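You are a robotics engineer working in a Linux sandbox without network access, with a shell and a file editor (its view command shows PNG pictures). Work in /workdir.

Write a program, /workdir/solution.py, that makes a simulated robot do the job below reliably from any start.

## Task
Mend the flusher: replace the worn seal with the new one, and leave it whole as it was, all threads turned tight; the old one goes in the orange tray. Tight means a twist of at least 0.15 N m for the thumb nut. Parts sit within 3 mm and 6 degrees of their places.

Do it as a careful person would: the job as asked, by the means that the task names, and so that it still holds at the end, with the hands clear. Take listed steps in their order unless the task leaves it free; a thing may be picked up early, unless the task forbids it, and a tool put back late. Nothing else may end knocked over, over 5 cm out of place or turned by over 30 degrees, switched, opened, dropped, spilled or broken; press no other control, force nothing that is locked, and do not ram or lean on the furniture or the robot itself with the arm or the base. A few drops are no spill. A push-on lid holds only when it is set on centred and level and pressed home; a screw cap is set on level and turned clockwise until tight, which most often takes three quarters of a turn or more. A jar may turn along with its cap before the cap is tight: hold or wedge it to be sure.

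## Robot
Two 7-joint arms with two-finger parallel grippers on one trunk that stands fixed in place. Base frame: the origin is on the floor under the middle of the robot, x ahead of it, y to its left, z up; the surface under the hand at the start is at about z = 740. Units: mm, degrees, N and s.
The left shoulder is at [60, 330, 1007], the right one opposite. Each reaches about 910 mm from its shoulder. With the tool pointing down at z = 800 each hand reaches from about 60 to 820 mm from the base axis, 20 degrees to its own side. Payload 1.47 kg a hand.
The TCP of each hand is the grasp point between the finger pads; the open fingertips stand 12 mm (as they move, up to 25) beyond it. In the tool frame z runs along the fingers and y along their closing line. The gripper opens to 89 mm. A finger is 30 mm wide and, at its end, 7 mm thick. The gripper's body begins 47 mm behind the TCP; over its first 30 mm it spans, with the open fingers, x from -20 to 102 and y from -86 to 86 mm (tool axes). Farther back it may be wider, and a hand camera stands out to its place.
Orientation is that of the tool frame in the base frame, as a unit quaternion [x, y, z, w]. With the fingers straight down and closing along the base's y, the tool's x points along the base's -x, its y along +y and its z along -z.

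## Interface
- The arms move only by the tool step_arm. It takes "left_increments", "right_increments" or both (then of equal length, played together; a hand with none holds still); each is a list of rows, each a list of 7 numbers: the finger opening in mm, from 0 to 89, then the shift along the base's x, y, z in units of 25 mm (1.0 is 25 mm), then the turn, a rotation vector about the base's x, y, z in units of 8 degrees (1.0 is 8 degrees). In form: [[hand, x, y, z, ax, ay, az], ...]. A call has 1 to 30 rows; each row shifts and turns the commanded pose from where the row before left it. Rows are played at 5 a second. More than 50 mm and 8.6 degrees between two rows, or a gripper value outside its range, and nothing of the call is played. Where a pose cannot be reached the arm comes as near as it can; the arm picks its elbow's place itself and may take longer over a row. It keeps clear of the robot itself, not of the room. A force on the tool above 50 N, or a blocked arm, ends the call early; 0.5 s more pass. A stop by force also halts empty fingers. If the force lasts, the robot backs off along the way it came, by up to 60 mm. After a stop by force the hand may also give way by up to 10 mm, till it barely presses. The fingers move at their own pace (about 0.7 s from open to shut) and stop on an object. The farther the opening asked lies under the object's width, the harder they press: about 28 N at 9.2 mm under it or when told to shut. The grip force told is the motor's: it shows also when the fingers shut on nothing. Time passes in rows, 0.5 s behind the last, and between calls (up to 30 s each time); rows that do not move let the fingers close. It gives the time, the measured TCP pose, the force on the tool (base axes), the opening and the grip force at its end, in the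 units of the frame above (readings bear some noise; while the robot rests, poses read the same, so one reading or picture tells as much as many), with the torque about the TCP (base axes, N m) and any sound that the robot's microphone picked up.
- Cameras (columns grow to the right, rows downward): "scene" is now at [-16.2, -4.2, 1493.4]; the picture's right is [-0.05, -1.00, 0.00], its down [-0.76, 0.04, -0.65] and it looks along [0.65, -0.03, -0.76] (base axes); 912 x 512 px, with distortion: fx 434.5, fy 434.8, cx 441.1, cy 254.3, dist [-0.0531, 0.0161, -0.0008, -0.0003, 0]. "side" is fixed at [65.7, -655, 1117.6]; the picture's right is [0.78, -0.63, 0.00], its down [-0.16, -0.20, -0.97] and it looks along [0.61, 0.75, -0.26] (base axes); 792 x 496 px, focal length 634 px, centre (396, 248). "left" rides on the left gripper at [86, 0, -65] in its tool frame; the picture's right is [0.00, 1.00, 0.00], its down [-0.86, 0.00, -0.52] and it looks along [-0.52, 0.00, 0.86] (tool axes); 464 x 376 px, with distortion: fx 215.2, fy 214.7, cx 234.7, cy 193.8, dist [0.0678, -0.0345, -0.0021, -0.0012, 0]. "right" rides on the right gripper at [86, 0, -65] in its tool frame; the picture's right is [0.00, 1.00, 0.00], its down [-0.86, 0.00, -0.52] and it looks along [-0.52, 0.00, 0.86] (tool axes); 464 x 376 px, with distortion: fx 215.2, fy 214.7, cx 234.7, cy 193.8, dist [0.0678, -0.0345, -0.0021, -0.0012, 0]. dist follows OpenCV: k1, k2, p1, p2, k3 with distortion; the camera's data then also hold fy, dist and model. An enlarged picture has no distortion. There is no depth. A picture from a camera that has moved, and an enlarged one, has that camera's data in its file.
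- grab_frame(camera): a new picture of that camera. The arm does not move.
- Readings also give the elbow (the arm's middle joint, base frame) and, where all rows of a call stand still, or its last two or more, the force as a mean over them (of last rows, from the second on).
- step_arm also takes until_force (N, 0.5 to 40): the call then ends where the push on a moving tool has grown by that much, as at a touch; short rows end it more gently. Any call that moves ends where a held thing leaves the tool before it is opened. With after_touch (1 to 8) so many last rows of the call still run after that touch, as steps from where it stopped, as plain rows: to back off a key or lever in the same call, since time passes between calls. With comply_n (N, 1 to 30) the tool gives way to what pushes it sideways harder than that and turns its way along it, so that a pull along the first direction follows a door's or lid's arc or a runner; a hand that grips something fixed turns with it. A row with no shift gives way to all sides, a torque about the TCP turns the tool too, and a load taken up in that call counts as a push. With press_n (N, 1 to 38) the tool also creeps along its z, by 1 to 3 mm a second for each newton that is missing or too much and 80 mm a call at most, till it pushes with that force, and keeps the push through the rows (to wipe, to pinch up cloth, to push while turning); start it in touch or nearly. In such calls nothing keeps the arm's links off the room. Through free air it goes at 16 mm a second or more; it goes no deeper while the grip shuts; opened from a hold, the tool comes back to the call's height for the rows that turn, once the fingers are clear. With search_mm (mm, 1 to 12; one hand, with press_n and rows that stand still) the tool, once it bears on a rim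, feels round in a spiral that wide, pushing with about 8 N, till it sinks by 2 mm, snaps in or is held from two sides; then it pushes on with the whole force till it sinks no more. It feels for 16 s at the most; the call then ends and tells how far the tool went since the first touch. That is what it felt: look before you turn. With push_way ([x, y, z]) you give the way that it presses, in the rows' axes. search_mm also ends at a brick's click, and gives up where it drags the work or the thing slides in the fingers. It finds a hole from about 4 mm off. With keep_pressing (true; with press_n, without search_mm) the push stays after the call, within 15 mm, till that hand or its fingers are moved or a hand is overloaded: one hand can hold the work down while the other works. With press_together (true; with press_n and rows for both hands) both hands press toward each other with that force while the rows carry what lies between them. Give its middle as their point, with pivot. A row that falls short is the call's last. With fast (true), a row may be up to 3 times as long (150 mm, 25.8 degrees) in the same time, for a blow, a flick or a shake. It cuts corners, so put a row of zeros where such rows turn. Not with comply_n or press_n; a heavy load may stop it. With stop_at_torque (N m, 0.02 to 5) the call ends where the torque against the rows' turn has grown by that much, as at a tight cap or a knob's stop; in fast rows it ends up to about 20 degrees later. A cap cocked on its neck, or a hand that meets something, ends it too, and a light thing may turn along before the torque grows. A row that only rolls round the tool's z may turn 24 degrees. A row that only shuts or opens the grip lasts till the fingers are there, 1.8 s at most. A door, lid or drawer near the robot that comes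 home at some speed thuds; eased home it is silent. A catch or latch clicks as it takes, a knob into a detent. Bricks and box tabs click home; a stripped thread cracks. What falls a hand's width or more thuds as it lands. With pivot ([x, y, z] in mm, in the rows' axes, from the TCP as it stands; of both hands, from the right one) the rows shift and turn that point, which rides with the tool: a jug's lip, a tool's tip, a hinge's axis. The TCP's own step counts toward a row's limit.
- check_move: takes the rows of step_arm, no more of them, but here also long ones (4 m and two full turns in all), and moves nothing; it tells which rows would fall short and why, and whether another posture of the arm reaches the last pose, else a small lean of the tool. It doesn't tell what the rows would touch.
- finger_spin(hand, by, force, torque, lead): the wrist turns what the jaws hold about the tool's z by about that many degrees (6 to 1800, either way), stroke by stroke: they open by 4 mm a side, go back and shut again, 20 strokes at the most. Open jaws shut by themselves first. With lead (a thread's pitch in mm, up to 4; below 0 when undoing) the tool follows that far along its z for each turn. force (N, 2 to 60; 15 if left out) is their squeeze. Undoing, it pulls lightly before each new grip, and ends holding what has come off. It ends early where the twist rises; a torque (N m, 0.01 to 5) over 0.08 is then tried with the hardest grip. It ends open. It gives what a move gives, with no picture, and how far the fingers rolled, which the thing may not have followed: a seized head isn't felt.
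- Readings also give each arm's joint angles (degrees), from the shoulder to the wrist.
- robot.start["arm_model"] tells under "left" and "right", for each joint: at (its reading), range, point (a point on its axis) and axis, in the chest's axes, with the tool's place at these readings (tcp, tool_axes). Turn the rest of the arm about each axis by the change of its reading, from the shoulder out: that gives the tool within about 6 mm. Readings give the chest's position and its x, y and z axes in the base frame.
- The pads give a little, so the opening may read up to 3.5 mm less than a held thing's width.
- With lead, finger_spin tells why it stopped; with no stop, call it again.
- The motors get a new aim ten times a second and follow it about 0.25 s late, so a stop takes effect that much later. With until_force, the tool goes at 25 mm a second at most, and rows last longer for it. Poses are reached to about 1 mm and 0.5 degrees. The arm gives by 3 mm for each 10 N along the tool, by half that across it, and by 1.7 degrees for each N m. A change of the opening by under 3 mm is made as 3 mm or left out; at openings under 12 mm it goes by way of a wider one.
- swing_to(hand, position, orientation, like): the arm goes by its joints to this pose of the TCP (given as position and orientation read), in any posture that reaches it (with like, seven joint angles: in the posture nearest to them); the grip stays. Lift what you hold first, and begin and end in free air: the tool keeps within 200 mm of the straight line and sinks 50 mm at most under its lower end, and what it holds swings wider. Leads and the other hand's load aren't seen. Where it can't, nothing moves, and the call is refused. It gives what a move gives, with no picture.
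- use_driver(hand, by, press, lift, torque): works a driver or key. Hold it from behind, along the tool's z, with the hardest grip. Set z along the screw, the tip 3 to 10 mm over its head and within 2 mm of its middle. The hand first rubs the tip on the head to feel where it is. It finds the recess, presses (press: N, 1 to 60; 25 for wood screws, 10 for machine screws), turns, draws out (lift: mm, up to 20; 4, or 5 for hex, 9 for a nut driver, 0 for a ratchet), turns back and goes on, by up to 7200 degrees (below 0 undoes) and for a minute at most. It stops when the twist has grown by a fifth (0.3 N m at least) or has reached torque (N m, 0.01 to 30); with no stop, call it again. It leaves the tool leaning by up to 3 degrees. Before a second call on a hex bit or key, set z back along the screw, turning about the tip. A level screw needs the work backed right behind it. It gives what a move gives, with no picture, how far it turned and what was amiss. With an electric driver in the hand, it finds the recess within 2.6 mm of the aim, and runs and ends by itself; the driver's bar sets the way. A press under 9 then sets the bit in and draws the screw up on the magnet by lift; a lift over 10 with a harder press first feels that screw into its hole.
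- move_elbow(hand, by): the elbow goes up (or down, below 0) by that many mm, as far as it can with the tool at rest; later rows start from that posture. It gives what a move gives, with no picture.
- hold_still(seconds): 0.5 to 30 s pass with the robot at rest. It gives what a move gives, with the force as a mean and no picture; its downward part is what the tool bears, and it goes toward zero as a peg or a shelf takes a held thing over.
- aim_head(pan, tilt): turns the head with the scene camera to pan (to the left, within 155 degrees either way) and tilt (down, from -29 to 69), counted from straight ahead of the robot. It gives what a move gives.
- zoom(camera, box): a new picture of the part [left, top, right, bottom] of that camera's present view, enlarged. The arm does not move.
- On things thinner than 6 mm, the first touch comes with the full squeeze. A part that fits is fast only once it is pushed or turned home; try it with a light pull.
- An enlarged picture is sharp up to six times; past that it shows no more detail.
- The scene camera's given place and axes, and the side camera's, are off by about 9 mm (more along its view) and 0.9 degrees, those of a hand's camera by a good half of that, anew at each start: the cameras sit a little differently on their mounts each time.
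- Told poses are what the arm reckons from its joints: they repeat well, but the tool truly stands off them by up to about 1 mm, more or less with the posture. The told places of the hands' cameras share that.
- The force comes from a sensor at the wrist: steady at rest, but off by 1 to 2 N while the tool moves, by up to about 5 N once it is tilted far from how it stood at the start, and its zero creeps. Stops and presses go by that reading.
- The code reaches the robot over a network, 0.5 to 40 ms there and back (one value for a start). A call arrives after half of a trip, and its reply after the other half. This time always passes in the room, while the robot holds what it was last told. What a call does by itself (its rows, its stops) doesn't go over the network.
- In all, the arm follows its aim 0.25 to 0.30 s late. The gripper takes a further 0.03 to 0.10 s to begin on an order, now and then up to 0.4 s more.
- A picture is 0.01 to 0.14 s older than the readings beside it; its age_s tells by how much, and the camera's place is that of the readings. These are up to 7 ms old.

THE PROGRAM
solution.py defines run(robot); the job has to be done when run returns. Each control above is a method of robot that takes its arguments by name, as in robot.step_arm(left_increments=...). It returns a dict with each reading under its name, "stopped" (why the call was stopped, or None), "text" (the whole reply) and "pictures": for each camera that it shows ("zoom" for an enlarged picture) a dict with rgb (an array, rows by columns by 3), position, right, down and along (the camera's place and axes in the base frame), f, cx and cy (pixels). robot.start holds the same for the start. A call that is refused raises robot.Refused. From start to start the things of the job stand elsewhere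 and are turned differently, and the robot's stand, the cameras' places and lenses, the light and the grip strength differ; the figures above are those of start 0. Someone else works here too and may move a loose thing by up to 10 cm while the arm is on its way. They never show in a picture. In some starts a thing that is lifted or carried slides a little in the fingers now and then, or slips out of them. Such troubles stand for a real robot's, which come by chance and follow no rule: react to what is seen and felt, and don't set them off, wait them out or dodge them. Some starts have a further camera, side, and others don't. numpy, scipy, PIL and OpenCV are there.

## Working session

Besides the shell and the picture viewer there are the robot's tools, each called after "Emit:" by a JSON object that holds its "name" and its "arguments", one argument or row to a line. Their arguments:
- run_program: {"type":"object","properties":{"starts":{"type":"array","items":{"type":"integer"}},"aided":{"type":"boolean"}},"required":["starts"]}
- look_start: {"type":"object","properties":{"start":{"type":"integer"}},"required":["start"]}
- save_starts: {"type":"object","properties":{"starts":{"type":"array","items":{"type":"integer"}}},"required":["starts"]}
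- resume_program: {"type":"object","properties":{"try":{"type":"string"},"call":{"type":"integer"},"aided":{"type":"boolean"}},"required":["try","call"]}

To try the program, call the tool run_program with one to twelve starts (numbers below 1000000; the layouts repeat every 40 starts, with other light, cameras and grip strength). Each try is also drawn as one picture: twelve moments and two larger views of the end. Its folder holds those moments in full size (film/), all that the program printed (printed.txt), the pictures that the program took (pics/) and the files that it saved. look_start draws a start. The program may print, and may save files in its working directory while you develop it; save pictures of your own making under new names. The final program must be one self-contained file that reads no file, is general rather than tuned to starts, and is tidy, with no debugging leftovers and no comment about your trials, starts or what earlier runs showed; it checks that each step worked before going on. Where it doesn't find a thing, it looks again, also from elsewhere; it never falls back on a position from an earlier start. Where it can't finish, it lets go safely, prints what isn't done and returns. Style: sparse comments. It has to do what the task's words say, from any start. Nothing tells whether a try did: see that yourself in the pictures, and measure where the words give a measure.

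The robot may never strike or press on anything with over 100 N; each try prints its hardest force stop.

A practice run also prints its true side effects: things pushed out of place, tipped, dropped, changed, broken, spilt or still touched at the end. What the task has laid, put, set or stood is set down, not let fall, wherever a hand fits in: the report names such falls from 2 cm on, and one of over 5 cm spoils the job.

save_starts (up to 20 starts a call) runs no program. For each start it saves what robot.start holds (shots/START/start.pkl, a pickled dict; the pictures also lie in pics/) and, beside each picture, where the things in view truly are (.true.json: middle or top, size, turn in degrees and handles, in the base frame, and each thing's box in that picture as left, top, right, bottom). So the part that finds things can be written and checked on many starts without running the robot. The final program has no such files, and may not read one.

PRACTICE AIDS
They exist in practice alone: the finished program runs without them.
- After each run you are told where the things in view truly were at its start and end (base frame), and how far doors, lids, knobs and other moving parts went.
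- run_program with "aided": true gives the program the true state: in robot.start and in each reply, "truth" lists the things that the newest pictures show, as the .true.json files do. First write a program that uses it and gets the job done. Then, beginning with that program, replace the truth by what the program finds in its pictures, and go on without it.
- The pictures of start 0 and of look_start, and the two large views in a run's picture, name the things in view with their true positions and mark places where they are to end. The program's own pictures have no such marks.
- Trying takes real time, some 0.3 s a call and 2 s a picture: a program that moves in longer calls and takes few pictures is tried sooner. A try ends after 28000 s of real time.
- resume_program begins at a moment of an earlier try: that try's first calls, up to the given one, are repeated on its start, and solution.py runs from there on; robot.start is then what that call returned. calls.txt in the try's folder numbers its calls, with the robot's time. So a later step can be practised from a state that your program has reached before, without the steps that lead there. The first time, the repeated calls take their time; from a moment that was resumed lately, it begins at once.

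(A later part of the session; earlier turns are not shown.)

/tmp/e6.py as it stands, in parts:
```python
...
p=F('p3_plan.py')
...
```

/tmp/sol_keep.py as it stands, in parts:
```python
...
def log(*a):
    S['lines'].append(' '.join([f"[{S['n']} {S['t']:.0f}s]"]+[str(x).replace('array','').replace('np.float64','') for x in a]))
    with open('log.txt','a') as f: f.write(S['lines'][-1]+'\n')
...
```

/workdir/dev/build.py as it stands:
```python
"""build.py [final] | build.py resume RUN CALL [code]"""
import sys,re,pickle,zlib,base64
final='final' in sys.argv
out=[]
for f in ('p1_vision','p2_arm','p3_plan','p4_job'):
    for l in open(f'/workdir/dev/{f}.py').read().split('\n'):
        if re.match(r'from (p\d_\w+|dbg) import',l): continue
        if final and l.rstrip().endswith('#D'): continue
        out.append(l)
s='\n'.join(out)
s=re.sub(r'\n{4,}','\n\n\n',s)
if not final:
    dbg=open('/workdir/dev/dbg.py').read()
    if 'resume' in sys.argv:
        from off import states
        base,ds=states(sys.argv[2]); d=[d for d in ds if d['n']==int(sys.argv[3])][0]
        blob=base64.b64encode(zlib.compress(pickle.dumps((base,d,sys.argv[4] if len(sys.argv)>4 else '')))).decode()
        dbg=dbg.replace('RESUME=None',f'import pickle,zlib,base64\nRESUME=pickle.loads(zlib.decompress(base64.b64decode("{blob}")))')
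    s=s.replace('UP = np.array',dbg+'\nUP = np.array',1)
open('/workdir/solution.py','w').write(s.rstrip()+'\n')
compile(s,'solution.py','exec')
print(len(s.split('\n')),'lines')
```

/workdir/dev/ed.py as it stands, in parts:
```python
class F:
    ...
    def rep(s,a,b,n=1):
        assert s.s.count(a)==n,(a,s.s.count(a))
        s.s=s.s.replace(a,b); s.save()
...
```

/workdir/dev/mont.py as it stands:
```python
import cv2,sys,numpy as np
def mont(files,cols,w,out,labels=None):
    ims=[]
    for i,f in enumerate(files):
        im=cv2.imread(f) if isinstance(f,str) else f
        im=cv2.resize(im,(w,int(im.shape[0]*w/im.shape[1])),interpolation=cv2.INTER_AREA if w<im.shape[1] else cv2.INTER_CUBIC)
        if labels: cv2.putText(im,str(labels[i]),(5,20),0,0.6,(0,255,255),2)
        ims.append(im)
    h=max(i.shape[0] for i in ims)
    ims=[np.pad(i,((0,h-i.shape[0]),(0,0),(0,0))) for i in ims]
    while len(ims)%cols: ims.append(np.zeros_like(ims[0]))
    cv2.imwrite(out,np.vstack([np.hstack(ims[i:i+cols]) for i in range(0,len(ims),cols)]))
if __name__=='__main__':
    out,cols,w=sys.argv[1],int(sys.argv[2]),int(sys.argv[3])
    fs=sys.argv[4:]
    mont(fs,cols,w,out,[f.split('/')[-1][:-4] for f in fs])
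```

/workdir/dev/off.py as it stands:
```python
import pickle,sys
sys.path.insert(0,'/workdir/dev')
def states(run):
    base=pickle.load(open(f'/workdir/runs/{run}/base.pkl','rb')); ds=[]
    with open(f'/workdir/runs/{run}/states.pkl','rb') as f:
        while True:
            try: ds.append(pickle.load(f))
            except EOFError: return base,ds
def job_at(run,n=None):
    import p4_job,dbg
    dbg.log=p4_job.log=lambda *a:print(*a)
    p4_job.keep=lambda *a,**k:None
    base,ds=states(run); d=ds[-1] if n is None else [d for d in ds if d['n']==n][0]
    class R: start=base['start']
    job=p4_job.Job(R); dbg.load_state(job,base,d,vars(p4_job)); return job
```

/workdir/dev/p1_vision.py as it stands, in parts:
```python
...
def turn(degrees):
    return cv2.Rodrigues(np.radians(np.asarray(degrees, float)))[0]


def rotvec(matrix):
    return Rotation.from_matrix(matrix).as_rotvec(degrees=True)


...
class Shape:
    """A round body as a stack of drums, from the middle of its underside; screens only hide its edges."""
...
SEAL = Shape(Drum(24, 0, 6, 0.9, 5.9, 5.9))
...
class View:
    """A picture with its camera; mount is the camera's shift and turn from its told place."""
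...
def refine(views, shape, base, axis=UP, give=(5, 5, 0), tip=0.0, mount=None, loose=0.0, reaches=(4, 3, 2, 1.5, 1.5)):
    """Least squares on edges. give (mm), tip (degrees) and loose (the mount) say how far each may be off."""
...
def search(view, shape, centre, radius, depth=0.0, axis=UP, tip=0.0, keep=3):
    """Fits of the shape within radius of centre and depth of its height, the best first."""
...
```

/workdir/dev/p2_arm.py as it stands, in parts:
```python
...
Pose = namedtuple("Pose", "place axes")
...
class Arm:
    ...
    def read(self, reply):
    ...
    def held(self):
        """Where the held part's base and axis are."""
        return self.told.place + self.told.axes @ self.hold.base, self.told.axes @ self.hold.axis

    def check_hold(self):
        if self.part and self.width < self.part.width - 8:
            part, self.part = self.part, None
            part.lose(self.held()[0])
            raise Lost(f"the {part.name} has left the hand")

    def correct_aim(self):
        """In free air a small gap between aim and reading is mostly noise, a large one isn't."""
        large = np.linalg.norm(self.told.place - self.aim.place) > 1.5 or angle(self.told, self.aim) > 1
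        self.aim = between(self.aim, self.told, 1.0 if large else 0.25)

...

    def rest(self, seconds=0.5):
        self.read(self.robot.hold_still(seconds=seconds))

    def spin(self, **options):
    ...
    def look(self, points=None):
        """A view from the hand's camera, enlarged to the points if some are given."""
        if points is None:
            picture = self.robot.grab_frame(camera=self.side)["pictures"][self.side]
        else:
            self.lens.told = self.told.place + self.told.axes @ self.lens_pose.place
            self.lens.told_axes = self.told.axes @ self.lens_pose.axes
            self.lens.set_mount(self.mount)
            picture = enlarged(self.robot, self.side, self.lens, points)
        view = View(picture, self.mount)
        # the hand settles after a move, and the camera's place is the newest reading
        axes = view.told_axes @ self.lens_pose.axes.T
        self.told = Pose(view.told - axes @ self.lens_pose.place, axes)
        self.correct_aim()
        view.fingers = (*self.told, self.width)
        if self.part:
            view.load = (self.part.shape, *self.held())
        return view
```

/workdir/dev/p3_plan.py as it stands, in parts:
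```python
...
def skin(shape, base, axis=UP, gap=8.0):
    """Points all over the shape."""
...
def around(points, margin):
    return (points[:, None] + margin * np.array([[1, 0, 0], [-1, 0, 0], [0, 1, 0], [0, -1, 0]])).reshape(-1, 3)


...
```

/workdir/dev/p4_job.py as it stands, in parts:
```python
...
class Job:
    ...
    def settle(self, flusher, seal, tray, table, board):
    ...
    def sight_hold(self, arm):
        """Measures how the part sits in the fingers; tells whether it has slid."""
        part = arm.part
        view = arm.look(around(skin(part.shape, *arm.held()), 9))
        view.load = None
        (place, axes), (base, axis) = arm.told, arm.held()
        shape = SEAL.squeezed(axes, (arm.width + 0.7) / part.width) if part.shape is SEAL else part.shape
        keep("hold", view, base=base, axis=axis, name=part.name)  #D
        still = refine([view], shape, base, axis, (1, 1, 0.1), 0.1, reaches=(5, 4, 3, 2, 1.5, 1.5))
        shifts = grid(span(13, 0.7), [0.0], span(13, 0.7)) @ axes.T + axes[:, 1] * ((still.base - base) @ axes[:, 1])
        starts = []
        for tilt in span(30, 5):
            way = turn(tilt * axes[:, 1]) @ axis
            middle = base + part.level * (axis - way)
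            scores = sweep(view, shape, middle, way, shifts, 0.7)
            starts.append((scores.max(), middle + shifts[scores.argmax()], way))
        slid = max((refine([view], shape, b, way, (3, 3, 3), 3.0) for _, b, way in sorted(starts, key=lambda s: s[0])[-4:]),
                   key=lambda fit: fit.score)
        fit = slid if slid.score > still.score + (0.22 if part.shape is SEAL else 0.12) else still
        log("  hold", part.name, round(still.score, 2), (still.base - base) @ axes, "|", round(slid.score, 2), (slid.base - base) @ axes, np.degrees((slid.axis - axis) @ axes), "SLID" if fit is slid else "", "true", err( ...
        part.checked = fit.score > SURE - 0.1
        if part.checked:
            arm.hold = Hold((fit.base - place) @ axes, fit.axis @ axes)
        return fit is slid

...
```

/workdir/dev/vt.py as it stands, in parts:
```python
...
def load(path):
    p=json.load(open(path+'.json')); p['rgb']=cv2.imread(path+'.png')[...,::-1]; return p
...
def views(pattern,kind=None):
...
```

```bash
cd /workdir/runs; for s in 91 96; do echo == $s; awk '/spot new seal/{f=1} f{print substr($0,1,200); n++} n>9{exit}' 026_start$s/log.txt; done; grep -h "hold new seal" 02[2-6]_*/log.txt | sed 's/.*hold new seal//' | awk '{print}' | sed 's/|.*true/ true/' | sort -t'[' -k3 | awk '{printf "%s\n",$0}' | grep tilt | head -40
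```

```text
== 91
[178 463s]   spot new seal 8 1 0.0
[179 463s]   spot new seal 30 1 (0.76, (14.0), ([0., 0., 1.]), 'err [-0.8 -0.5  0. ]')
[181 464s]   spot new seal 8 1 (0.86, (14.0), ([0., 0., 1.]), 'err [-0.7 -0.1  0. ]')
[184 470s]   grip new seal 42.4 [ 0.8 -0.6 -0.4]
[185 471s] STEP [] ['new seal']
[188 474s]   flusher 4 [0.51, 0.49, 0.21] err [-2.1 -1.2]
[189 474s]   rod 0.88 [1.3 0.2 0. ] err [-0.8 -0.9]
[190 474s]   hold new seal 0.37 [ 0.8 -0.1  0.4] | 0.61 [ 3.8 -0.1 -1.9] [-2.9 -1.5 -1.8] SLID true err [ 0.2 -0.3  3.7] tilt 2
[192 476s]   flusher 4 [0.49, 0.46, 0.31] err [-1.  -1.4]
[193 476s]   rod 0.74 [0.1 0.8 0. ] err [-0.9 -0.6]
== 96
[178 457s]   spot new seal 8 1 (0.56, (14.0), ([0., 0., 1.]), 'err [-0.9  0.5  0. ]')
[180 458s]   spot new seal 8 1 (0.76, (14.0), ([0., 0., 1.]), 'err [-0.6  0.4  0. ]')
[183 464s]   grip new seal 42.9 [-0.1  0.  -0.2]
[184 465s] STEP [] ['new seal']
[188 471s]   flusher 4 [0.51, 0.28, 0.2] err [-1.6 -0. ]
[189 471s]   rod 0.73 [0.3 1.4 0. ] err [-1.3  1.4]
[190 471s]   hold new seal 0.38 [0.1 0.6 0.1] | 0.6 [ 3.2  0.4 -1.4] [-2.9  0.6 -1.8] SLID true err [0.3 0.1 1.7] tilt 3
[192 473s]   flusher 4 [0.5, 0.49, 0.29] err [-1.7  0.4]
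[193 473s]   rod 0.77 [0.3 0.9 0. ] err [-1.3  1.3]
[194 473s]   hold new seal 0.62 [0. 0. 0.] | 0.61 [ 0. -0.  0.] [0.  0.1 0. ]  true err [-0.5  0.7  1.9] tilt 4
 0.59 [0.5 0.1 0.5]  true err [ 0.1 -0.3  0.1] tilt 1
 0.37 [ 0.8 -0.1  0.4]  true err [ 0.2 -0.3  3.7] tilt 2
 0.61 [-0.1  0.2 -0. ]  true err [ 0.3  1.4 -0.3] tilt 1
 0.56 [-0.1 -0.2 -0.2]  true err [ 0.4  0.5 -0.4] tilt 2
 0.65 [-0.2  0.4 -0.2]  true err [ 0.4 -0.9 -0.5] tilt 2
 0.65 [0.6 0.4 0.4]  true err [ 0.5  0.3 -0.4] tilt 2
 0.43 [ 0.4 -0.8  0.2]  true err [ 0.5  0.8 -0.4] tilt 3
 0.45 [-0.4 -0.5 -0.4]  true err [ 0.6 -0.5 -0.3] tilt 2
 0.5 [-0.5 -0.4 -0.4]  true err [ 0.6 -0.9  0.3] tilt 1
 0.65 [-0.1  0.7 -0.1]  true err [ 0.7 -0.1 -1.1] tilt 1
 0.55 [-0.1 -0.4 -0.1]  true err [ 0.7 -0.4  0.1] tilt 1
 0.58 [0.2 1.  0. ]  true err [ 0.8 -0.6 -0.7] tilt 2
 0.17 [-0.3  0.8 -0.2]  true err [ 0.9  1.4 -0.9] tilt 2
 0.54 [ 0.   0.2 -0.1]  true err [ 0.9 -0.7 -0.3] tilt 2
 0.64 [-0.1  0.1 -0.1]  true err [ 1.5 -0.4  1.8] tilt 3
 0.35 [0.3 0.3 0.2]  true err [ 2.  -0.3  1.6] tilt 2
 0.6 [-0.  -0.4 -0. ]  true err [-0.1  0.6 -1. ] tilt 1
 0.39 [ 0.9 -0.5  0.5]  true err [-0.1 -0.  -0.7] tilt 2
 0.72 [ 0.4 -0.   0.4]  true err [-0.2  0.1  0.6] tilt 1
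 0.72 [ 0.7 -0.8  0.5]  true err [-0.2  0.2 -0. ] tilt 2
 0.71 [0.3 1.  0.1]  true err [-0.2  0.3 -0.6] tilt 2
 0.47 [ 0.4 -0.4  0.1]  true err [-0.2 -0.  -0.3] tilt 2
 0.6 [ 0. -0.  0.]  true err [-0.2 -1.1  2.7] tilt 4
 0.41 [0.5 0.1 0.2]  true err [-0.3  0.4 -1. ] tilt 3
 0.48 [ 0.   0.6 -0. ]  true err [-0.3  0.9 -0.7] tilt 2
 0.52 [-0.1  0.1 -0.1]  true err [-0.3 -0.4  0.2] tilt 2
 0.22 [-0.5 -0.3 -0.3]  true err [-0.4  0.   1.6] tilt 2
 0.61 [0.5 0.8 0.3]  true err [-0.4  0.1 -0.8] tilt 1
 0.69 [0.2 0.7 0.2]  true err [-0.4  0.5  0.1] tilt 1
 0.64 [ 0.   0.5 -0.1]  true err [-0.4  0.5 -1. ] tilt 2
 0.49 [ 0.1 -0.5  0. ]  true err [-0.5  0.4 -0.2] tilt 2
 0.62 [0. 0. 0.]  true err [-0.5  0.7  1.9] tilt 4
 0.66 [-0.5 -0.7 -0.4]  true err [-0.5  1.2  0.1] tilt 1
 0.61 [-1.3  0.2 -0.9]  true err [-0.5 -0.4 -0.6] tilt 2
 0.61 [1.2 0.1 0.9]  true err [-0.6  0.9  0.1] tilt 1
 0.69 [ 0.6 -0.5  0.5]  true err [-0.7 -1.  -0.2] tilt 2
 0.65 [ 0.3 -0.2  0.2]  true err [-0.8 -0.9 -0.3] tilt 2
 0.6 [1.3 0.7 0.8]  true err [-0.9  0.6 -0.5] tilt 1
 0.49 [-0.2  0.4 -0.1]  true err [-0.9 -0.   0.9] tilt 2
 0.57 [0.8 0.5 0.4]  true err [-0.9 -0.4 -0.6] tilt 2
```

```bash
cd /workdir/runs; for d in 02[2-6]_*; do n=$(grep -c "caught new seal" $d/log.txt); m=$(grep -c "caught rod cap" $d/log.txt); t=$(grep -c "caught lift" $d/log.txt); u=$(grep -c "caught thumb" $d/log.txt); f=$(grep -c "caught float" $d/log.txt); c=$(grep -c "caught valve" $d/log.txt); echo -n "${d#*_start}:$n/$t/$f/$c/$u/$m  "; done; echo; cat /workdir/dev/vt.py
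```

```text
11:0/0/0/0/0/1  12:1/0/0/0/0/0  19:0/0/0/0/1/1  2:0/0/1/0/1/1  24:0/0/0/0/1/0  29:0/0/0/0/0/1  33:0/0/0/0/1/0  37:0/0/0/0/1/1  5:0/0/0/0/4/1  6:0/0/0/0/0/0  40:0/0/0/0/0/0  41:0/0/0/0/3/1  44:0/0/0/0/0/1  47:1/0/0/0/0/1  48:0/0/0/0/0/1  49:0/0/0/0/0/1  54:0/0/0/0/0/0  55:0/0/0/0/1/0  57:0/0/0/0/1/0  58:2/0/0/1/0/1  60:0/0/0/0/0/0  61:0/0/0/0/0/0  50:0/0/0/0/1/0  53:0/0/0/0/0/0  54:0/0/0/0/1/0  62:0/0/0/0/1/1  63:0/0/1/0/1/0  66:0/1/0/0/1/1  67:1/1/0/0/0/0  68:0/0/0/1/0/0  71:1/0/0/0/0/1  72:0/0/0/1/1/1  76:0/0/1/0/0/0  79:0/0/0/0/0/1  0://///  100:0/0/0/0/0/0  80:1/2/0/1/1/1  81:1/0/0/0/1/0  82:0/0/0/0/0/1  83:0/0/0/0/0/1  85:1/0/0/0/0/4  86:1/0/0/1/1/1  90:0/1/0/1/1/0  91:13/0/0/0/1/1  96:10/0/0/1/0/0  98:1/0/0/0/1/0  99:0/1/1/1/1/7  
import json,cv2,numpy as np,sys
sys.path.insert(0,'/workdir/dev')
from mont import mont
np.set_printoptions(precision=2,suppress=True,linewidth=200)
def load(path):
    p=json.load(open(path+'.json')); p['rgb']=cv2.imread(path+'.png')[...,::-1]; return p
def draw(view,items,k=2):
    im=cv2.resize(view.rgb.astype(np.uint8)[...,::-1],None,fx=k,fy=k,interpolation=cv2.INTER_CUBIC)
    for shape,base,axis in items:
        _,px,_=view.edges_of(shape,base,axis,1.5)
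        for u in px:
            if np.abs(u).max()<5000: cv2.circle(im,tuple(np.rint(((u+.5)*k-.5)*8).astype(int)),8,(255,0,255),-1,cv2.LINE_AA,3)
    return im
import pickle,glob
def views(pattern,kind=None):
    from p1_vision import View,Shape,Drum
    for f in sorted(glob.glob(pattern)):
        with open(f,'rb') as fh:
            while True:
                try: d=pickle.load(fh)
                except EOFError: break
                if kind and d['kind']!=kind: continue
                v=View(dict(rgb=d['rgb'],position=d['eye'],right=d['axes'][:,0],down=d['axes'][:,1],along=d['axes'][:,2],f=d['f'][0],fy=d['f'][1],cx=d['c'][0]+.5,cy=d['c'][1]+.5,dist=d['dist']),None); v.fingers=d['fingers']
                if d['load']: v.load=(Shape(*[Drum(*x) for x in d['load'][0]]),*d['load'][1:])
                d['file']=f.split('/')[-2]
                yield v,d
def sheet(ims,cols,out='/workdir/dev/m0.png'):
    h=max(i.shape[0] for i in ims); w=max(i.shape[1] for i in ims)
    S=np.zeros((h*((len(ims)+cols-1)//cols),w*cols,3),np.uint8)
    for k,i in enumerate(ims): S[k//cols*h:k//cols*h+i.shape[0],k%cols*w:k%cols*w+i.shape[1]]=i
    cv2.imwrite(out,S)grep: 025_start0/log.txt: No such file or directory
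grep: 025_start0/log.txt: No such file or directory
grep: 025_start0/log.txt: No such file or directory
grep: 025_start0/log.txt: No such file or directory
grep: 025_start0/log.txt: No such file or directory
grep: 025_start0/log.txt: No such file or directory
```

```bash
cd /workdir/runs; python3 - <<'E'
import glob,re,numpy as np
np.set_printoptions(precision=1,suppress=True)
for d in sorted(glob.glob('02[2346]_*')):
    xs=[]
    for l in open(d+'/log.txt'):
        m=re.search(r'hold (lift tube|float|valve cage|thumb nut|rod cap) [\d.]+ \[([^\]]*)\]',l)
        if m and 'SLID' not in l: xs.append([float(x) for x in m.group(2).split()])
    xs=np.array(xs); print(d[:3],d[9:],np.median(xs,0),end=' | ')
E
echo; sed -n '/^2[01][0-9] /p' 026_start99/trace.txt | cut -c1-170 | tail -12; python3 - <<'E'
import pickle,numpy as np
b=pickle.load(open('/workdir/runs/026_start99/base.pkl','rb'))['start']
print(b['left_position'],b['left_orientation']); p=b['pictures']['left']; print({k:v for k,v in p.items() if k!='rgb'})
E
```

```text
022 11 [-0.1 -0.4 -0.1] | 022 12 [ 0.   0.2 -0.1] | 022 19 [-0.1 -0.3 -0.1] | 022 2 [-0.1 -0.5 -0.1] | 022 24 [ 0.2 -0.2  0. ] | 022 29 [ 0.1 -0.2 -0.1] | 022 33 [-0.2  0.6 -0.1] | 022 37 [-0.1 -0.6  0. ] | 022 5 [ 0.1 -0.3  0. ] | 022 6 [0.1 0.5 0. ] | 023 40 [ 0.3 -0.3  0. ] | 023 41 [-0.5  0.4 -0.1] | 023 44 [0.  1.1 0. ] | 023 47 [ 0.1 -0.2  0. ] | 023 48 [ 0.  -0.5  0. ] | 023 49 [0.3 0.3 0.1] | 023 54 [-0.3 -0.2  0. ] | 023 55 [0.2 0.2 0. ] | 023 57 [ 0.  -0.3  0. ] | 023 58 [ 0.1 -0.6 -0.1] | 023 60 [ 0.2 -0.3  0.1] | 023 61 [-0.2 -0.1  0. ] | 024 50 [ 0.2 -0.4  0. ] | 024 53 [-0.1  0.1  0. ] | 024 54 [-0.1  0.3 -0.1] | 024 62 [-0.2  0.8  0. ] | 024 63 [ 0.  -0.3  0. ] | 024 66 [-0.2 -0.8  0. ] | 024 67 [0.3 0.7 0. ] | 024 68 [-0.3  0.   0.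 ] | 024 71 [-0.2  0.7  0. ] | 024 72 [-0.4  0.4  0. ] | 024 76 [0.3 0.2 0. ] | 024 79 [-0.2 -0.7  0. ] | 026 100 [1.2 0.2 0. ] | 026 80 [-1.4  0.1 -0.1] | 026 81 [1.5 0.6 0.1] | 026 82 [ 0.2  0.8 -0.1] | 026 83 [ 0.8 -0.5  0. ] | 026 85 [-0.6  0.6  0. ] | 026 86 [-1.1 -0.3 -0.1] | 026 90 [-1.   0.  -0.1] | 026 91 [ 1.5 -0.2  0. ] | 026 96 [1.2 0.3 0.1] | 026 98 [-0.3  0.5  0. ] | 026 99 [-1.4 -0.5 -0.1] | 
202 503.5 step_arm left n1 g64 d[0.6 1.1 1.6] p[520.5, 266.1, 928.9] F[-0.6, 0.0, 0.2] T[0.03, -0.06, 0.01] w64.2 j[-14. -14.  26. 152.  26.   7. -20.] None []
205 505.2 step_arm left n4 g40 d[-97.5  32.3   0. ] p[422.0, 298.4, 928.7] F[-0.5, -0.3, 0.4] T[0.06, -0.05, 0.02] w40.3 j[-20. -27.  24. 149.  15.  48. -11.] None []
206 509.4 step_arm left n18 g40 d[-31.1  10.5 -78.5] p[391.6, 309.7, 849.7] F[-0.5, -0.2, 0.0] T[0.03, -0.07, 0.0] w40.3 j[-22. -17.  26. 154.  12.  42. -10.] None []
208 510.3 step_arm left n1 g40 d[-2.1  0.   0. ] p[389.4, 308.7, 849.8] F[-0.5, -0.2, 0.2] T[0.04, -0.07, 0.0] w40.3 j[-22. -18.  27. 154.  12.  42.  -9.] None []
209 513.4 step_arm left n13 g40 d[  0.3   0.1 -61.5] p[389.8, 309.2, 788.2] F[-0.5, 0.0, 0.1] T[0.01, -0.06, 0.0] w40.3 j[-24.  -5.  29. 157.   6.  28.  -4.] None []
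210 514.6 step_arm left n1 g12 d[0. 0. 0.] p[389.7, 309.2, 788.3] F[-0.7, -0.2, 0.5] T[0.07, -0.07, 0.01] w23.6 j[-24.  -5.  29. 157.   6.  28.  -4.] None []
211 515.8 step_arm left n3 g12 d[ 0.  0. 30.] p[389.1, 309.0, 818.9] F[-0.5, -0.1, -0.2] T[0.03, -0.08, 0.0] w23.6 j[-22. -12.  27. 156.  10.  35.  -7.] None []
212 517.5 step_arm left n5 g12 d[ 25.9 -10.  127.4] p[415.4, 299.2, 946.4] F[-0.5, -0.1, -0.2] T[0.03, -0.06, 0.0] w23.6 j[-23. -23.  26. 141.  11.  61.  -9.] None []
213 519.5 step_arm left n3 g12 d[ 77.5 -30.   -0. ] p[492.6, 270.2, 945.8] F[-0.4, 0.0, 0.0] T[0.02, -0.04, 0.0] w23.6 j[-24.  -5.  31. 126.   3.  59.  -3.] None []
217 520.9 step_arm left n2 g12 d[32.2 -5.   6.3] p[524.7, 264.5, 952.9] F[-0.6, 0.0, -0.1] T[0.02, -0.09, 0.0] w23.6 j[-23.   1.  31. 118.  -1.  61.   0.] None []
218 522.3 step_arm left n4 g12 d[  0.2  -0.1 -16.2] p[524.8, 264.9, 935.8] F[-0.4, -0.2, -0.3] T[0.05, -0.06, -0.01] w23.6 j[-23.   2.  31. 120.  -1.  58.   1.] None []
219 524.1 step_arm left n6 g12 d[ 0.  0. -7.] p[524.9, 265.3, 931.9] F[-0.6, -0.1, -0.2] T[0.02, -0.06, 0.0] w23.6 j[-23.   2.  31. 121.  -1.  57.   1.] stopped in row 6 
[400.0, 388.8, 1048.2] [0.0, 1.0, 0.0, 0.0]
{'position': array([ 314.4,  388.2, 1112.7]), 'right': array([-0.0012,  1.    ,  0.0019]), 'down': array([ 8.559e-01, -1.000e-04,  5.171e-01]), 'along': array([ 0.5171,  0.0022, -0.8559]), 'f': 215.2, 'cx': 234.7, 'cy': 193.8, 'fy': 214.7, 'dist': array([ 0.0678, -0.0345, -0.0021, -0.0012,  0.    ]), 'model': 'radial', 'age_s': 0.032}
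```

```bash
cd /workdir/dev; python3 - <<'E'
import pickle,glob,numpy as np
from p1_vision import *
from off import states
np.set_printoptions(precision=2,suppress=True,linewidth=200)
for run in sorted(glob.glob('/workdir/runs/024_*'))[:8]:
    base,ds=states(run.split('/')[-1]); st=base['start']; d=ds[-1]; side=d['arm']; mount=d['arms'][side]['mount']
    P=np.array(st[side+'_position']); R=Rotation.from_quat(st[side+'_orientation']).as_matrix()
    v=View(st['pictures'][side]); lp=(v.told-P)@R; la=R.T@v.told_axes
    offs=[];rots=[]
    with open(run+'/views.pkl','rb') as f:
        while True:
            try: x=pickle.load(f)
            except EOFError: break
            if x['kind']!='hold': continue
            ta=x['axes']@turn(mount[3:]).T; tp=x['eye']-ta@mount[:3]
            p,a,w=x['fingers']
            offs.append((tp-p)@a); rots.append(rotvec(a.T@ta@la.T))
    print(run[-7:],side,'start',lp,'later',np.median(offs,0),'sd',np.std(offs,0),'rot',np.median(rots,0),np.std(rots,0))
E
```

```text
start50 right start [ 86.33   0.26 -64.33] later [ 86.17  -0.27 -64.36] sd [0.5  1.84 0.48] rot [-0.01 -0.13  0.07] [0.07 0.22 0.17]
start53 right start [ 86.1   -0.36 -64.6 ] later [ 86.35   0.24 -64.56] sd [1.54 0.49 0.29] rot [ 0.1  -0.06 -0.04] [0.11 0.09 0.22]
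start54 left start [ 85.9   -0.13 -64.8 ] later [ 86.81   0.42 -64.43] sd [1.   1.31 1.35] rot [ 0.08  0.02 -0.04] [0.07 0.16 0.06]
start62 left start [ 86.2   -0.53 -64.5 ] later [ 86.44   0.87 -64.45] sd [0.21 0.63 0.45] rot [ 0.06  0.24 -0.05] [0.06 0.05 0.06]
start63 left start [ 85.8  -0.1 -64.4] later [ 86.67  -0.45 -64.5 ] sd [0.2  0.26 0.56] rot [-0.04 -0.02  0.02] [0.05 0.07 0.27]
start66 left start [ 85.7   0.  -64.4] later [ 86.62  -0.43 -64.45] sd [0.16 0.25 0.22] rot [0.08 0.17 0.01] [0.07 0.05 0.05]
start67 left start [ 86.8  -0.6 -64.4] later [ 86.07   0.57 -64.47] sd [0.45 0.53 1.37] rot [ 0.11 -0.04  0.03] [0.12 0.1  0.08]
start68 left start [ 85.6   -0.23 -64.9 ] later [ 86.78  -0.06 -64.43] sd [0.3  0.3  0.33] rot [ 0.    0.06 -0.03] [0.05 0.06 0.06]
```

```bash
cd /workdir/dev; cat ed.py; cat > /tmp/e1.py <<'E'
from ed import F
f=F('p2_arm.py')
f.rep('''        view = View(picture, self.mount)
        # the hand settles after a move, and the camera's place is the newest reading
        axes = view.told_axes @ self.lens_pose.axes.T
        self.told = Pose(view.told - axes @ self.lens_pose.place, axes)
        self.correct_aim()
''','''        view = View(picture, self.mount)
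''')
f.rep('''    def rest(self, seconds=0.5):
        self.read(self.robot.hold_still(seconds=seconds))
''','''    def settle(self):
        """The hand still creeps when a move ends."""
        self.read(self.robot.hold_still(seconds=0.5))
        self.correct_aim()
        self.check_hold()
''')
f=F('p4_job.py')
f.rep('''        part = arm.part
        view = arm.look(around(skin(part.shape, *arm.held()), 9))
''','''        part = arm.part
        arm.settle()
        view = arm.look(around(skin(part.shape, *arm.held()), 9))
''')
E
grep -n "\.rest(" p*.py dry.py; PYTHONPATH=. python3 /tmp/e1.py; grep -n "hold_still\|def look\|sight_hold" dry.py
```

```text
class F:
    def __init__(s,name): s.name='/workdir/dev/'+name; s.s=open(s.name).read()
    def rep(s,a,b,n=1):
        assert s.s.count(a)==n,(a,s.s.count(a))
        s.s=s.s.replace(a,b); s.save()
    def block(s,start,end,new):
        i=s.s.index(start); j=s.s.index(end,i+1) if end else len(s.s)
        s.s=s.s[:i]+new+s.s[j:]; s.save()
    def save(s): open(s.name,'w').write(s.s)
48:        def look(self,points=None): return 'view'
72:        def sight_hold(self,arm): return False
```

```bash
cd /workdir/dev; python3 build.py; OMP_NUM_THREADS=1 timeout 500 python3 dry.py 'range(4)' 2>&1 | tail -5
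```

```text
1697 lines
0/0 ok picks 12 len 11 cpu 2 []
1/0 ok picks 12 len 10 cpu 3 []
2/0 ok picks 12 len 10 cpu 2 []
3/0 ok picks 12 len 15 cpu 2 []
```

Emit:
{"name": "run_program", "arguments": {
  "starts": [91,96,99,80,103,105,110,114],
  "aided": true
}}

```text
start 91: the program ran to its end; ended at 920 s after 419 calls; force stops 0; side effects: none; picture: runs/027_start91/film.png
truly, at the start (base frame, mm): valve seat middle [534.0, 312.0, 813.0], turned -97.0 degrees; new seal middle [634.0, 464.0, 757.0], turned -115.0 degrees; valve cage middle [534.0, 312.0, 816.0], turned -97.0 degrees; thumb nut middle [534.0, 312.0, 864.0], turned -97.0 degrees; rod cap middle [534.0, 312.0, 884.0], turned -97.0 degrees; worn seal middle [534.0, 312.0, 793.0], turned -97.0 degrees; orange tray top [653.0, -105.0, 744.0], turned -116.0 degrees; scrap tray middle [653.0, -105.0, 752.0], turned -116.0 degrees
truly, at the end (base frame, mm): valve seat middle [534.0, 312.0, 813.0], turned -102.0 degrees; new seal middle [533.0, 312.0, 793.0], turned -115.0 degrees; valve cage middle [533.0, 312.0, 816.0], turned -104.0 degrees; thumb nut middle [534.0, 312.0, 864.0], turned -92.0 degrees; rod cap middle [534.0, 312.0, 884.0], turned -102.0 degrees; worn seal middle [653.0, -104.0, 747.0], turned -133.0 degrees; orange tray top [653.0, -105.0, 744.0], turned -116.0 degrees

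start 96: the program ran to its end; ended at 906 s after 417 calls; force stops 0; side effects: none; picture: runs/027_start96/film.png
truly, at the start (base frame, mm): valve seat middle [708.0, 109.0, 813.0], turned -106.0 degrees; new seal middle [695.0, 432.0, 757.0], turned -98.0 degrees; valve cage middle [708.0, 109.0, 816.0], turned -106.0 degrees; thumb nut middle [708.0, 109.0, 864.0], turned -106.0 degrees; rod cap middle [708.0, 109.0, 884.0], turned -106.0 degrees; worn seal middle [708.0, 109.0, 793.0], turned -106.0 degrees; orange tray top [750.0, -143.0, 744.0], turned -61.0 degrees
truly, at the end (base frame, mm): valve seat middle [707.0, 109.0, 813.0], turned -106.0 degrees; new seal middle [707.0, 110.0, 793.0], turned -127.0 degrees; valve cage middle [707.0, 109.0, 816.0], turned -106.0 degrees; thumb nut middle [707.0, 109.0, 864.0], turned -107.0 degrees; rod cap middle [707.0, 109.0, 884.0], turned -105.0 degrees; worn seal middle [750.0, -140.0, 747.0], turned -121.0 degrees; orange tray top [750.0, -143.0, 744.0], turned -61.0 degrees

start 99: the program ran to its end; ended at 910 s after 406 calls; force stops 0; side effects: none; picture: runs/027_start99/film.png
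truly, at the start (base frame, mm): valve seat middle [525.0, 265.0, 813.0], turned -138.0 degrees; new seal middle [644.0, 464.0, 757.0], turned -98.0 degrees; valve cage middle [525.0, 265.0, 816.0], turned -138.0 degrees; thumb nut middle [525.0, 265.0, 864.0], turned -138.0 degrees; rod cap middle [525.0, 265.0, 884.0], turned -138.0 degrees; worn seal middle [525.0, 265.0, 793.0], turned -138.0 degrees; orange tray top [700.0, -169.0, 744.0], turned -73.0 degrees; spares tray middle [644.0, 464.0, 749.0], turned -98.0 degrees; scrap tray middle [700.0, -169.0, 752.0], turned -73.0 degrees
truly, at the end (base frame, mm): valve seat middle [525.0, 265.0, 813.0], turned -139.0 degrees; new seal middle [524.0, 264.0, 793.0], turned -118.0 degrees; valve cage middle [525.0, 265.0, 816.0], turned -138.0 degrees; thumb nut middle [525.0, 265.0, 864.0], turned -145.0 degrees; rod cap middle [525.0, 265.0, 884.0], turned -140.0 degrees; worn seal middle [701.0, -166.0, 747.0], turned -169.0 degrees; orange tray top [700.0, -169.0, 744.0], turned -73.0 degrees

start 80: the program ran to its end; ended at 928 s after 421 calls; force stops 0; side effects: none; picture: runs/027_start80/film.png
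truly, at the start (base frame, mm): valve seat middle [621.0, 203.0, 813.0], turned -110.0 degrees; new seal middle [638.0, 368.0, 757.0], turned -81.0 degrees; valve cage middle [621.0, 203.0, 816.0], turned -110.0 degrees; thumb nut middle [621.0, 203.0, 864.0], turned -110.0 degrees; rod cap middle [621.0, 203.0, 884.0], turned -110.0 degrees; worn seal middle [621.0, 203.0, 793.0], turned -110.0 degrees; orange tray top [595.0, -285.0, 744.0], turned -90.0 degrees; spares tray middle [638.0, 368.0, 749.0], turned -81.0 degrees
truly, at the end (base frame, mm): valve seat middle [621.0, 203.0, 813.0], turned -111.0 degrees; new seal middle [621.0, 203.0, 793.0], turned -97.0 degrees; valve cage middle [621.0, 203.0, 816.0], turned -112.0 degrees; thumb nut middle [621.0, 203.0, 864.0], turned -98.0 degrees; rod cap middle [621.0, 203.0, 884.0], turned -112.0 degrees; worn seal middle [596.0, -283.0, 747.0], turned -147.0 degrees; orange tray top [596.0, -285.0, 744.0], turned -90.0 degrees

start 103: the program ran to its end; ended at 984 s after 445 calls; force stops 0; side effects: none; picture: runs/027_start103/film.png
truly, at the start (base frame, mm): valve seat middle [580.0, 224.0, 813.0], turned -106.0 degrees; new seal middle [661.0, 351.0, 757.0], turned -112.0 degrees; valve cage middle [580.0, 224.0, 816.0], turned -106.0 degrees; thumb nut middle [580.0, 224.0, 864.0], turned -106.0 degrees; rod cap middle [580.0, 224.0, 884.0], turned -106.0 degrees; worn seal middle [580.0, 224.0, 793.0], turned -106.0 degrees; orange tray top [697.0, -246.0, 744.0], turned -88.0 degrees; spares tray middle [661.0, 351.0, 749.0], turned -112.0 degrees
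truly, at the end (base frame, mm): valve seat middle [580.0, 224.0, 813.0], turned -106.0 degrees; new seal middle [581.0, 223.0, 793.0], turned -107.0 degrees; valve cage middle [581.0, 223.0, 816.0], turned -107.0 degrees; thumb nut middle [580.0, 224.0, 864.0], turned -105.0 degrees; rod cap middle [580.0, 224.0, 884.0], turned -108.0 degrees; worn seal middle [700.0, -247.0, 747.0], turned -146.0 degrees; orange tray top [697.0, -246.0, 744.0], turned -88.0 degrees

start 105: the program ran to its end; ended at 915 s after 431 calls; force stops 0; side effects: none; picture: runs/027_start105/film.png
truly, at the start (base frame, mm): valve seat middle [539.0, 123.0, 813.0], turned -110.0 degrees; new seal middle [600.0, 517.0, 757.0], turned -81.0 degrees; valve cage middle [539.0, 123.0, 816.0], turned -110.0 degrees; thumb nut middle [539.0, 123.0, 864.0], turned -110.0 degrees; rod cap middle [539.0, 123.0, 884.0], turned -110.0 degrees; worn seal middle [539.0, 123.0, 793.0], turned -110.0 degrees; orange tray top [593.0, -115.0, 744.0], turned -105.0 degrees; scrap tray middle [593.0, -115.0, 752.0], turned -105.0 degrees
truly, at the end (base frame, mm): valve seat middle [539.0, 123.0, 813.0], turned -111.0 degrees; new seal middle [539.0, 123.0, 793.0], turned -125.0 degrees; valve cage middle [539.0, 122.0, 816.0], turned -110.0 degrees; thumb nut middle [539.0, 123.0, 864.0], turned -113.0 degrees; rod cap middle [539.0, 123.0, 884.0], turned -93.0 degrees; worn seal middle [593.0, -115.0, 747.0], turned -105.0 degrees; orange tray top [593.0, -116.0, 744.0], turned -105.0 degrees

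start 110: the program ran to its end; ended at 901 s after 409 calls; force stops 0; side effects: none; picture: runs/027_start110/film.png
truly, at the start (base frame, mm): valve seat middle [569.0, 357.0, 813.0], turned -136.0 degrees; new seal middle [668.0, 502.0, 757.0], turned -109.0 degrees; valve cage middle [569.0, 357.0, 816.0], turned -136.0 degrees; thumb nut middle [569.0, 357.0, 864.0], turned -136.0 degrees; rod cap middle [569.0, 357.0, 884.0], turned -136.0 degrees; worn seal middle [569.0, 357.0, 793.0], turned -136.0 degrees; orange tray top [679.0, -75.0, 744.0], turned -79.0 degrees
truly, at the end (base frame, mm): valve seat middle [568.0, 357.0, 813.0], turned -138.0 degrees; new seal middle [568.0, 357.0, 793.0], turned -82.0 degrees; valve cage middle [568.0, 358.0, 816.0], turned -138.0 degrees; thumb nut middle [568.0, 357.0, 864.0], turned -139.0 degrees; rod cap middle [568.0, 357.0, 884.0], turned -139.0 degrees; worn seal middle [680.0, -73.0, 747.0], turned -175.0 degrees; orange tray top [679.0, -75.0, 744.0], turned -79.0 degrees

start 114: the program ran to its end; ended at 1060 s after 489 calls; force stops 0; side effects: none; picture: runs/027_start114/film.png
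truly, at the start (base frame, mm): valve seat middle [662.0, -174.0, 813.0], turned 117.0 degrees; new seal middle [633.0, -403.0, 757.0], turned 84.0 degrees; valve cage middle [662.0, -174.0, 816.0], turned 117.0 degrees; thumb nut middle [662.0, -174.0, 864.0], turned 117.0 degrees; rod cap middle [662.0, -174.0, 884.0], turned 117.0 degrees; worn seal middle [662.0, -174.0, 793.0], turned 117.0 degrees; orange tray top [627.0, 151.0, 744.0], turned 116.0 degrees; flusher leaflet middle [422.0, -182.0, 873.0], turned 92.0 degrees; spares tray middle [633.0, -403.0, 749.0], turned 84.0 degrees; scrap tray middle [627.0, 151.0, 752.0], turned 116.0 degrees
truly, at the end (base frame, mm): valve seat middle [662.0, -174.0, 813.0], turned 117.0 degrees; new seal middle [662.0, -174.0, 793.0], turned 130.0 degrees; valve cage middle [662.0, -175.0, 816.0], turned 117.0 degrees; thumb nut middle [662.0, -174.0, 864.0], turned 94.0 degrees; rod cap middle [662.0, -174.0, 884.0], turned 119.0 degrees; worn seal middle [630.0, 154.0, 747.0], turned -27.0 degrees; orange tray top [627.0, 151.0, 744.0], turned 116.0 degrees
Trouble: the lift tube has left the hand
Trouble: the float isn't where it was
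Trouble: the thumb nut has left the hand
```

```bash
cd /workdir/runs; cat > /workdir/dev/stat.sh <<'E'
cd /workdir/runs
for d in $1_*; do echo -n "${d#*_start}:"; for k in "new seal" lift float valve thumb "rod cap"; do echo -n "$(grep -c "caught $k" $d/log.txt)/"; done; echo -n " rubs $(grep -c rubs $d/log.txt) slid $(grep -c SLID $d/log.txt) short $(grep -c 'fell short' $d/trace.txt) snugs $(grep -c snug $d/log.txt) | "; done; echo
E
bash /workdir/dev/stat.sh 027; grep -h "hold new seal" 027_*/log.txt | cut -c1-170; grep -A14 -m1 "TROUBLE the lift tube has" 027_start114/log.txt | cut -c1-170;  grep -A14 -m1 "TROUBLE the thumb nut has" 027_start114/log.txt | cut -c1-170
```

```text
103:0/0/0/0/0/0/ rubs 0 slid 0 short 0 snugs 1 | 105:0/0/0/0/1/0/ rubs 2 slid 0 short 0 snugs 1 | 110:0/0/0/0/0/0/ rubs 1 slid 0 short 0 snugs 1 | 114:0/0/0/0/0/0/ rubs 2 slid 1 short 0 snugs 1 | 80:0/0/0/0/0/0/ rubs 1 slid 0 short 0 snugs 1 | 91:0/0/0/0/1/1/ rubs 3 slid 3 short 0 snugs 1 | 96:0/0/0/0/0/0/ rubs 0 slid 1 short 0 snugs 1 | 99:0/0/0/0/1/1/ rubs 3 slid 0 short 0 snugs 1 | 
[217 546s]   hold new seal 0.7 [0.1 0.  0.1] | 0.72 [-0.3  0.1  0.5] [ 0.8 -0.6  0.5]  true err [ 0.3 -0.1 -0.2] tilt 1
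[201 482s]   hold new seal 0.7 [ 0.2 -0.5  0.1] | 0.72 [ 0.4 -0.5 -0.1] [-0.5  0.8 -0.3]  true err [ 0.3  0.5 -0.2] tilt 1
[202 488s]   hold new seal 0.59 [ 0.1 -0.8  0.1] | 0.66 [-0.8 -1.1  0.9] [1.1 2.2 0.8]  true err [-1.8  1.4 -0.1] tilt 2
[242 563s]   hold new seal 0.58 [-0.   0.4  0.1] | 0.61 [-0.4  0.4  0.4] [ 0.7 -0.7  0.5]  true err [ 0.1 -0.2 -0.4] tilt 1
[198 492s]   hold new seal 0.61 [ 0.1 -0.7  0.1] | 0.7 [-0.9 -0.5  1.1] [ 1.8 -2.2  1.3]  true err [ 0.9  0.5 -0.3] tilt 1
[198 482s]   hold new seal 0.38 [ 0.1 -0.   0. ] | 0.62 [ 3.   0.1 -2.5] [-2.7 -0.3 -1.7] SLID true err [0.2 0.  3.1] tilt 1
[203 484s]   hold new seal 0.58 [ 0.   0.  -0.1] | 0.6 [ 0.1  0.1 -0.2] [ 0.5 -0.4  0.3]  true err [0.4 0.  3.2] tilt 3
[194 474s]   hold new seal 0.43 [-0.2 -0.4 -0.2] | 0.59 [ 2.3 -0.7 -2.4] [-2.7  2.  -1.7]  true err [-0.9  0.  -0.6] tilt 3
[195 486s]   hold new seal 0.47 [ 0.7 -0.   0.3] | 0.58 [ 2.  -0.1 -0.8] [-1.6  0.7 -1. ]  true err [ 1.  -0.1 -0. ] tilt 1
[262 610s] TROUBLE the lift tube has left the hand
[262 610s] STEP ['new seal'] []
[264 611s]   spot lift tube 150 1 (0.53, (0.0), ([0., 0., 1.]), 'err [-0.4  0.2  0. ]')
[264 611s] STEP ['new seal'] []
[267 618s]   spot lift tube 8 2 (0.57, (0.0), ([0., 0., 1.]), 'err [-0.4  0.9  0. ]')
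[270 624s]   grip lift tube 22.8 [ 0.2 -0.1  0.5]
[271 625s] STEP ['new seal'] ['lift tube']
[275 630s]   flusher 4 [0.73, 0.35, 0.29] err [-0.1  0.5]
[276 630s]   rod 0.61 [-0.2 -0.1  0. ] err [-0.2  0.4]
[277 632s]       # hold_still {'seconds': 0.5} | None [] [630.1, -182.8, 945.0] 22.8 [-11.  27.  32.  88. -15.  69.   9.]
[278 632s]   hold lift tube 0.17 [-0.5  0.1 -0. ] | 0.54 [-0.6  0.1  4.9] [ 0.3 -0.2  0. ] SLID true err [-0.7  0.4 -0.2]
[280 634s]   flusher 4 [0.72, 0.72, 0.24] err [0.1 0.5]
[281 634s]   rod 0.61 [-0.1 -0.1  0. ] err [0.  0.4]
[282 635s]       # hold_still {'seconds': 0.5} | None [] [630.7, -181.7, 950.4] 22.8 [-11.  27.  32.  88. -15.  69.   9.]
[283 635s]   hold lift tube 0.52 [ 0.9 -0.1  0.1] | 0.51 [ 0.  -0.   0.6] [0.1 0.1 0. ]  true err [0.3 0.6 0.1]
[365 760s] TROUBLE the thumb nut has left the hand
[365 760s] STEP ['valve cage'] []
[367 761s]   spot thumb nut 150 1 (0.76, (0.0), ([0., 0., 1.]), 'err [-0.7  0.3  0. ]')
[367 761s] STEP ['valve cage'] []
[370 768s]   spot thumb nut 8 1 (0.61, (0.0), ([0., 0., 1.]), 'err [-0.3  0.4  0. ]')
[373 774s]   grip thumb nut 29.6 [ 0.9 -0.3 -0.1]
[374 775s] STEP ['valve cage'] ['thumb nut']
[378 779s]   flusher 4 [0.63, 0.63, 0.63] err [0.  0.6]
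[379 779s]   rod 0.58 [-0.3 -0.1  0. ] err [-0.2  0.6]
[380 781s]       # hold_still {'seconds': 0.5} | None [] [637.3, -180.6, 925.7] 29.6 [ -8.  29.  29.  89. -15.  66.  10.]
[381 781s]   hold thumb nut 0.59 [-0.1 -0.5 -0.1] | 0.62 [ 0.4 -0.6 -0.4] [-0.   0.3  0. ]  true err [-0.4 -0.1  0.1]
[386 788s]    on thumb nut -0.5 [ 1.2 -0.3  0.3]
[388 791s] STEP ['thumb nut'] []
[390 791s]   flusher 4 [0.55, 0.36, 0.33] err [ 0.2 -0.1]
[391 791s]   rod 0.59 [-0.3  0.5  0. ] err [-0.1  0.4]
```

View /workdir/runs/027_start114/film.png

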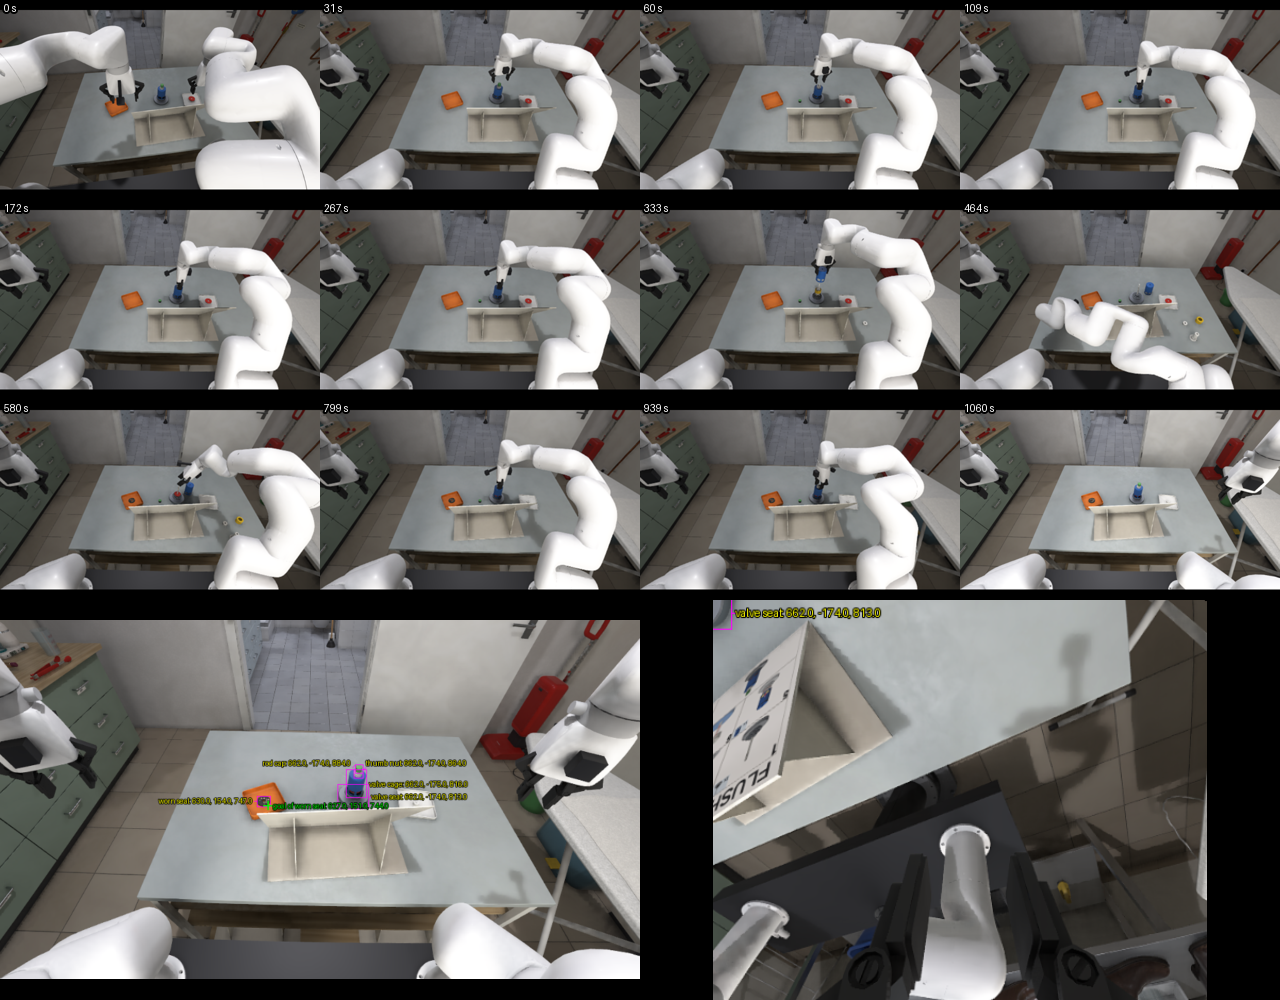

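```bash
cd /workdir/dev; cat > t18.py <<'E'
from vt import *
from p1_vision import *
rows=[]
for v,d in views('/workdir/runs/02[347]_*/views.pkl','hold'):
    if 'seal' not in d['name']: continue
    place,axes,w=v.fingers
    out=[]
    for add in (0.7,):
      for k in (0,0.15,0.3,0.5):
        share=(w+add)/48
        sh=Shape(*SEAL.drums,squash=axes@np.diag([1+k*(1-share),share,1+k*(1-share)])@axes.T)
        f=refine([v],sh,d['base'],d['axis'],(1,1,0.1),0.1,reaches=(5,4,3,2,1.5,1.5))
        out.append(f.score)
    rows.append((d['name']=='new seal',w,*out))
r=np.array(rows)
for new in (1,0):
    q=r[r[:,0]==new]; q=q[np.argsort(q[:,1])]
    for part in np.array_split(q,4): print(new,part[:,1].min(),part[:,1].max(),part[:,2:].mean(0),part[:,2:].min(0))
E
python3 t18.py
```

```text
1 42.4 43.1 [0.46 0.47 0.41 0.34] [0.22 0.26 0.3  0.27]
1 43.2 43.7 [0.54 0.52 0.44 0.34] [0.17 0.16 0.18 0.14]
1 43.7 44.4 [0.67 0.63 0.55 0.43] [0.58 0.53 0.45 0.37]
1 44.4 44.8 [0.62 0.59 0.52 0.41] [0.32 0.28 0.26 0.25]
0 42.3 43.2 [0.44 0.46 0.4  0.34] [0.34 0.4  0.31 0.3 ]
0 43.2 43.9 [0.57 0.58 0.53 0.4 ] [0.45 0.48 0.43 0.34]
0 43.9 44.4 [0.63 0.6  0.53 0.43] [0.57 0.5  0.48 0.4 ]
0 44.4 44.9 [0.6  0.59 0.52 0.43] [0.55 0.51 0.45 0.36]
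```

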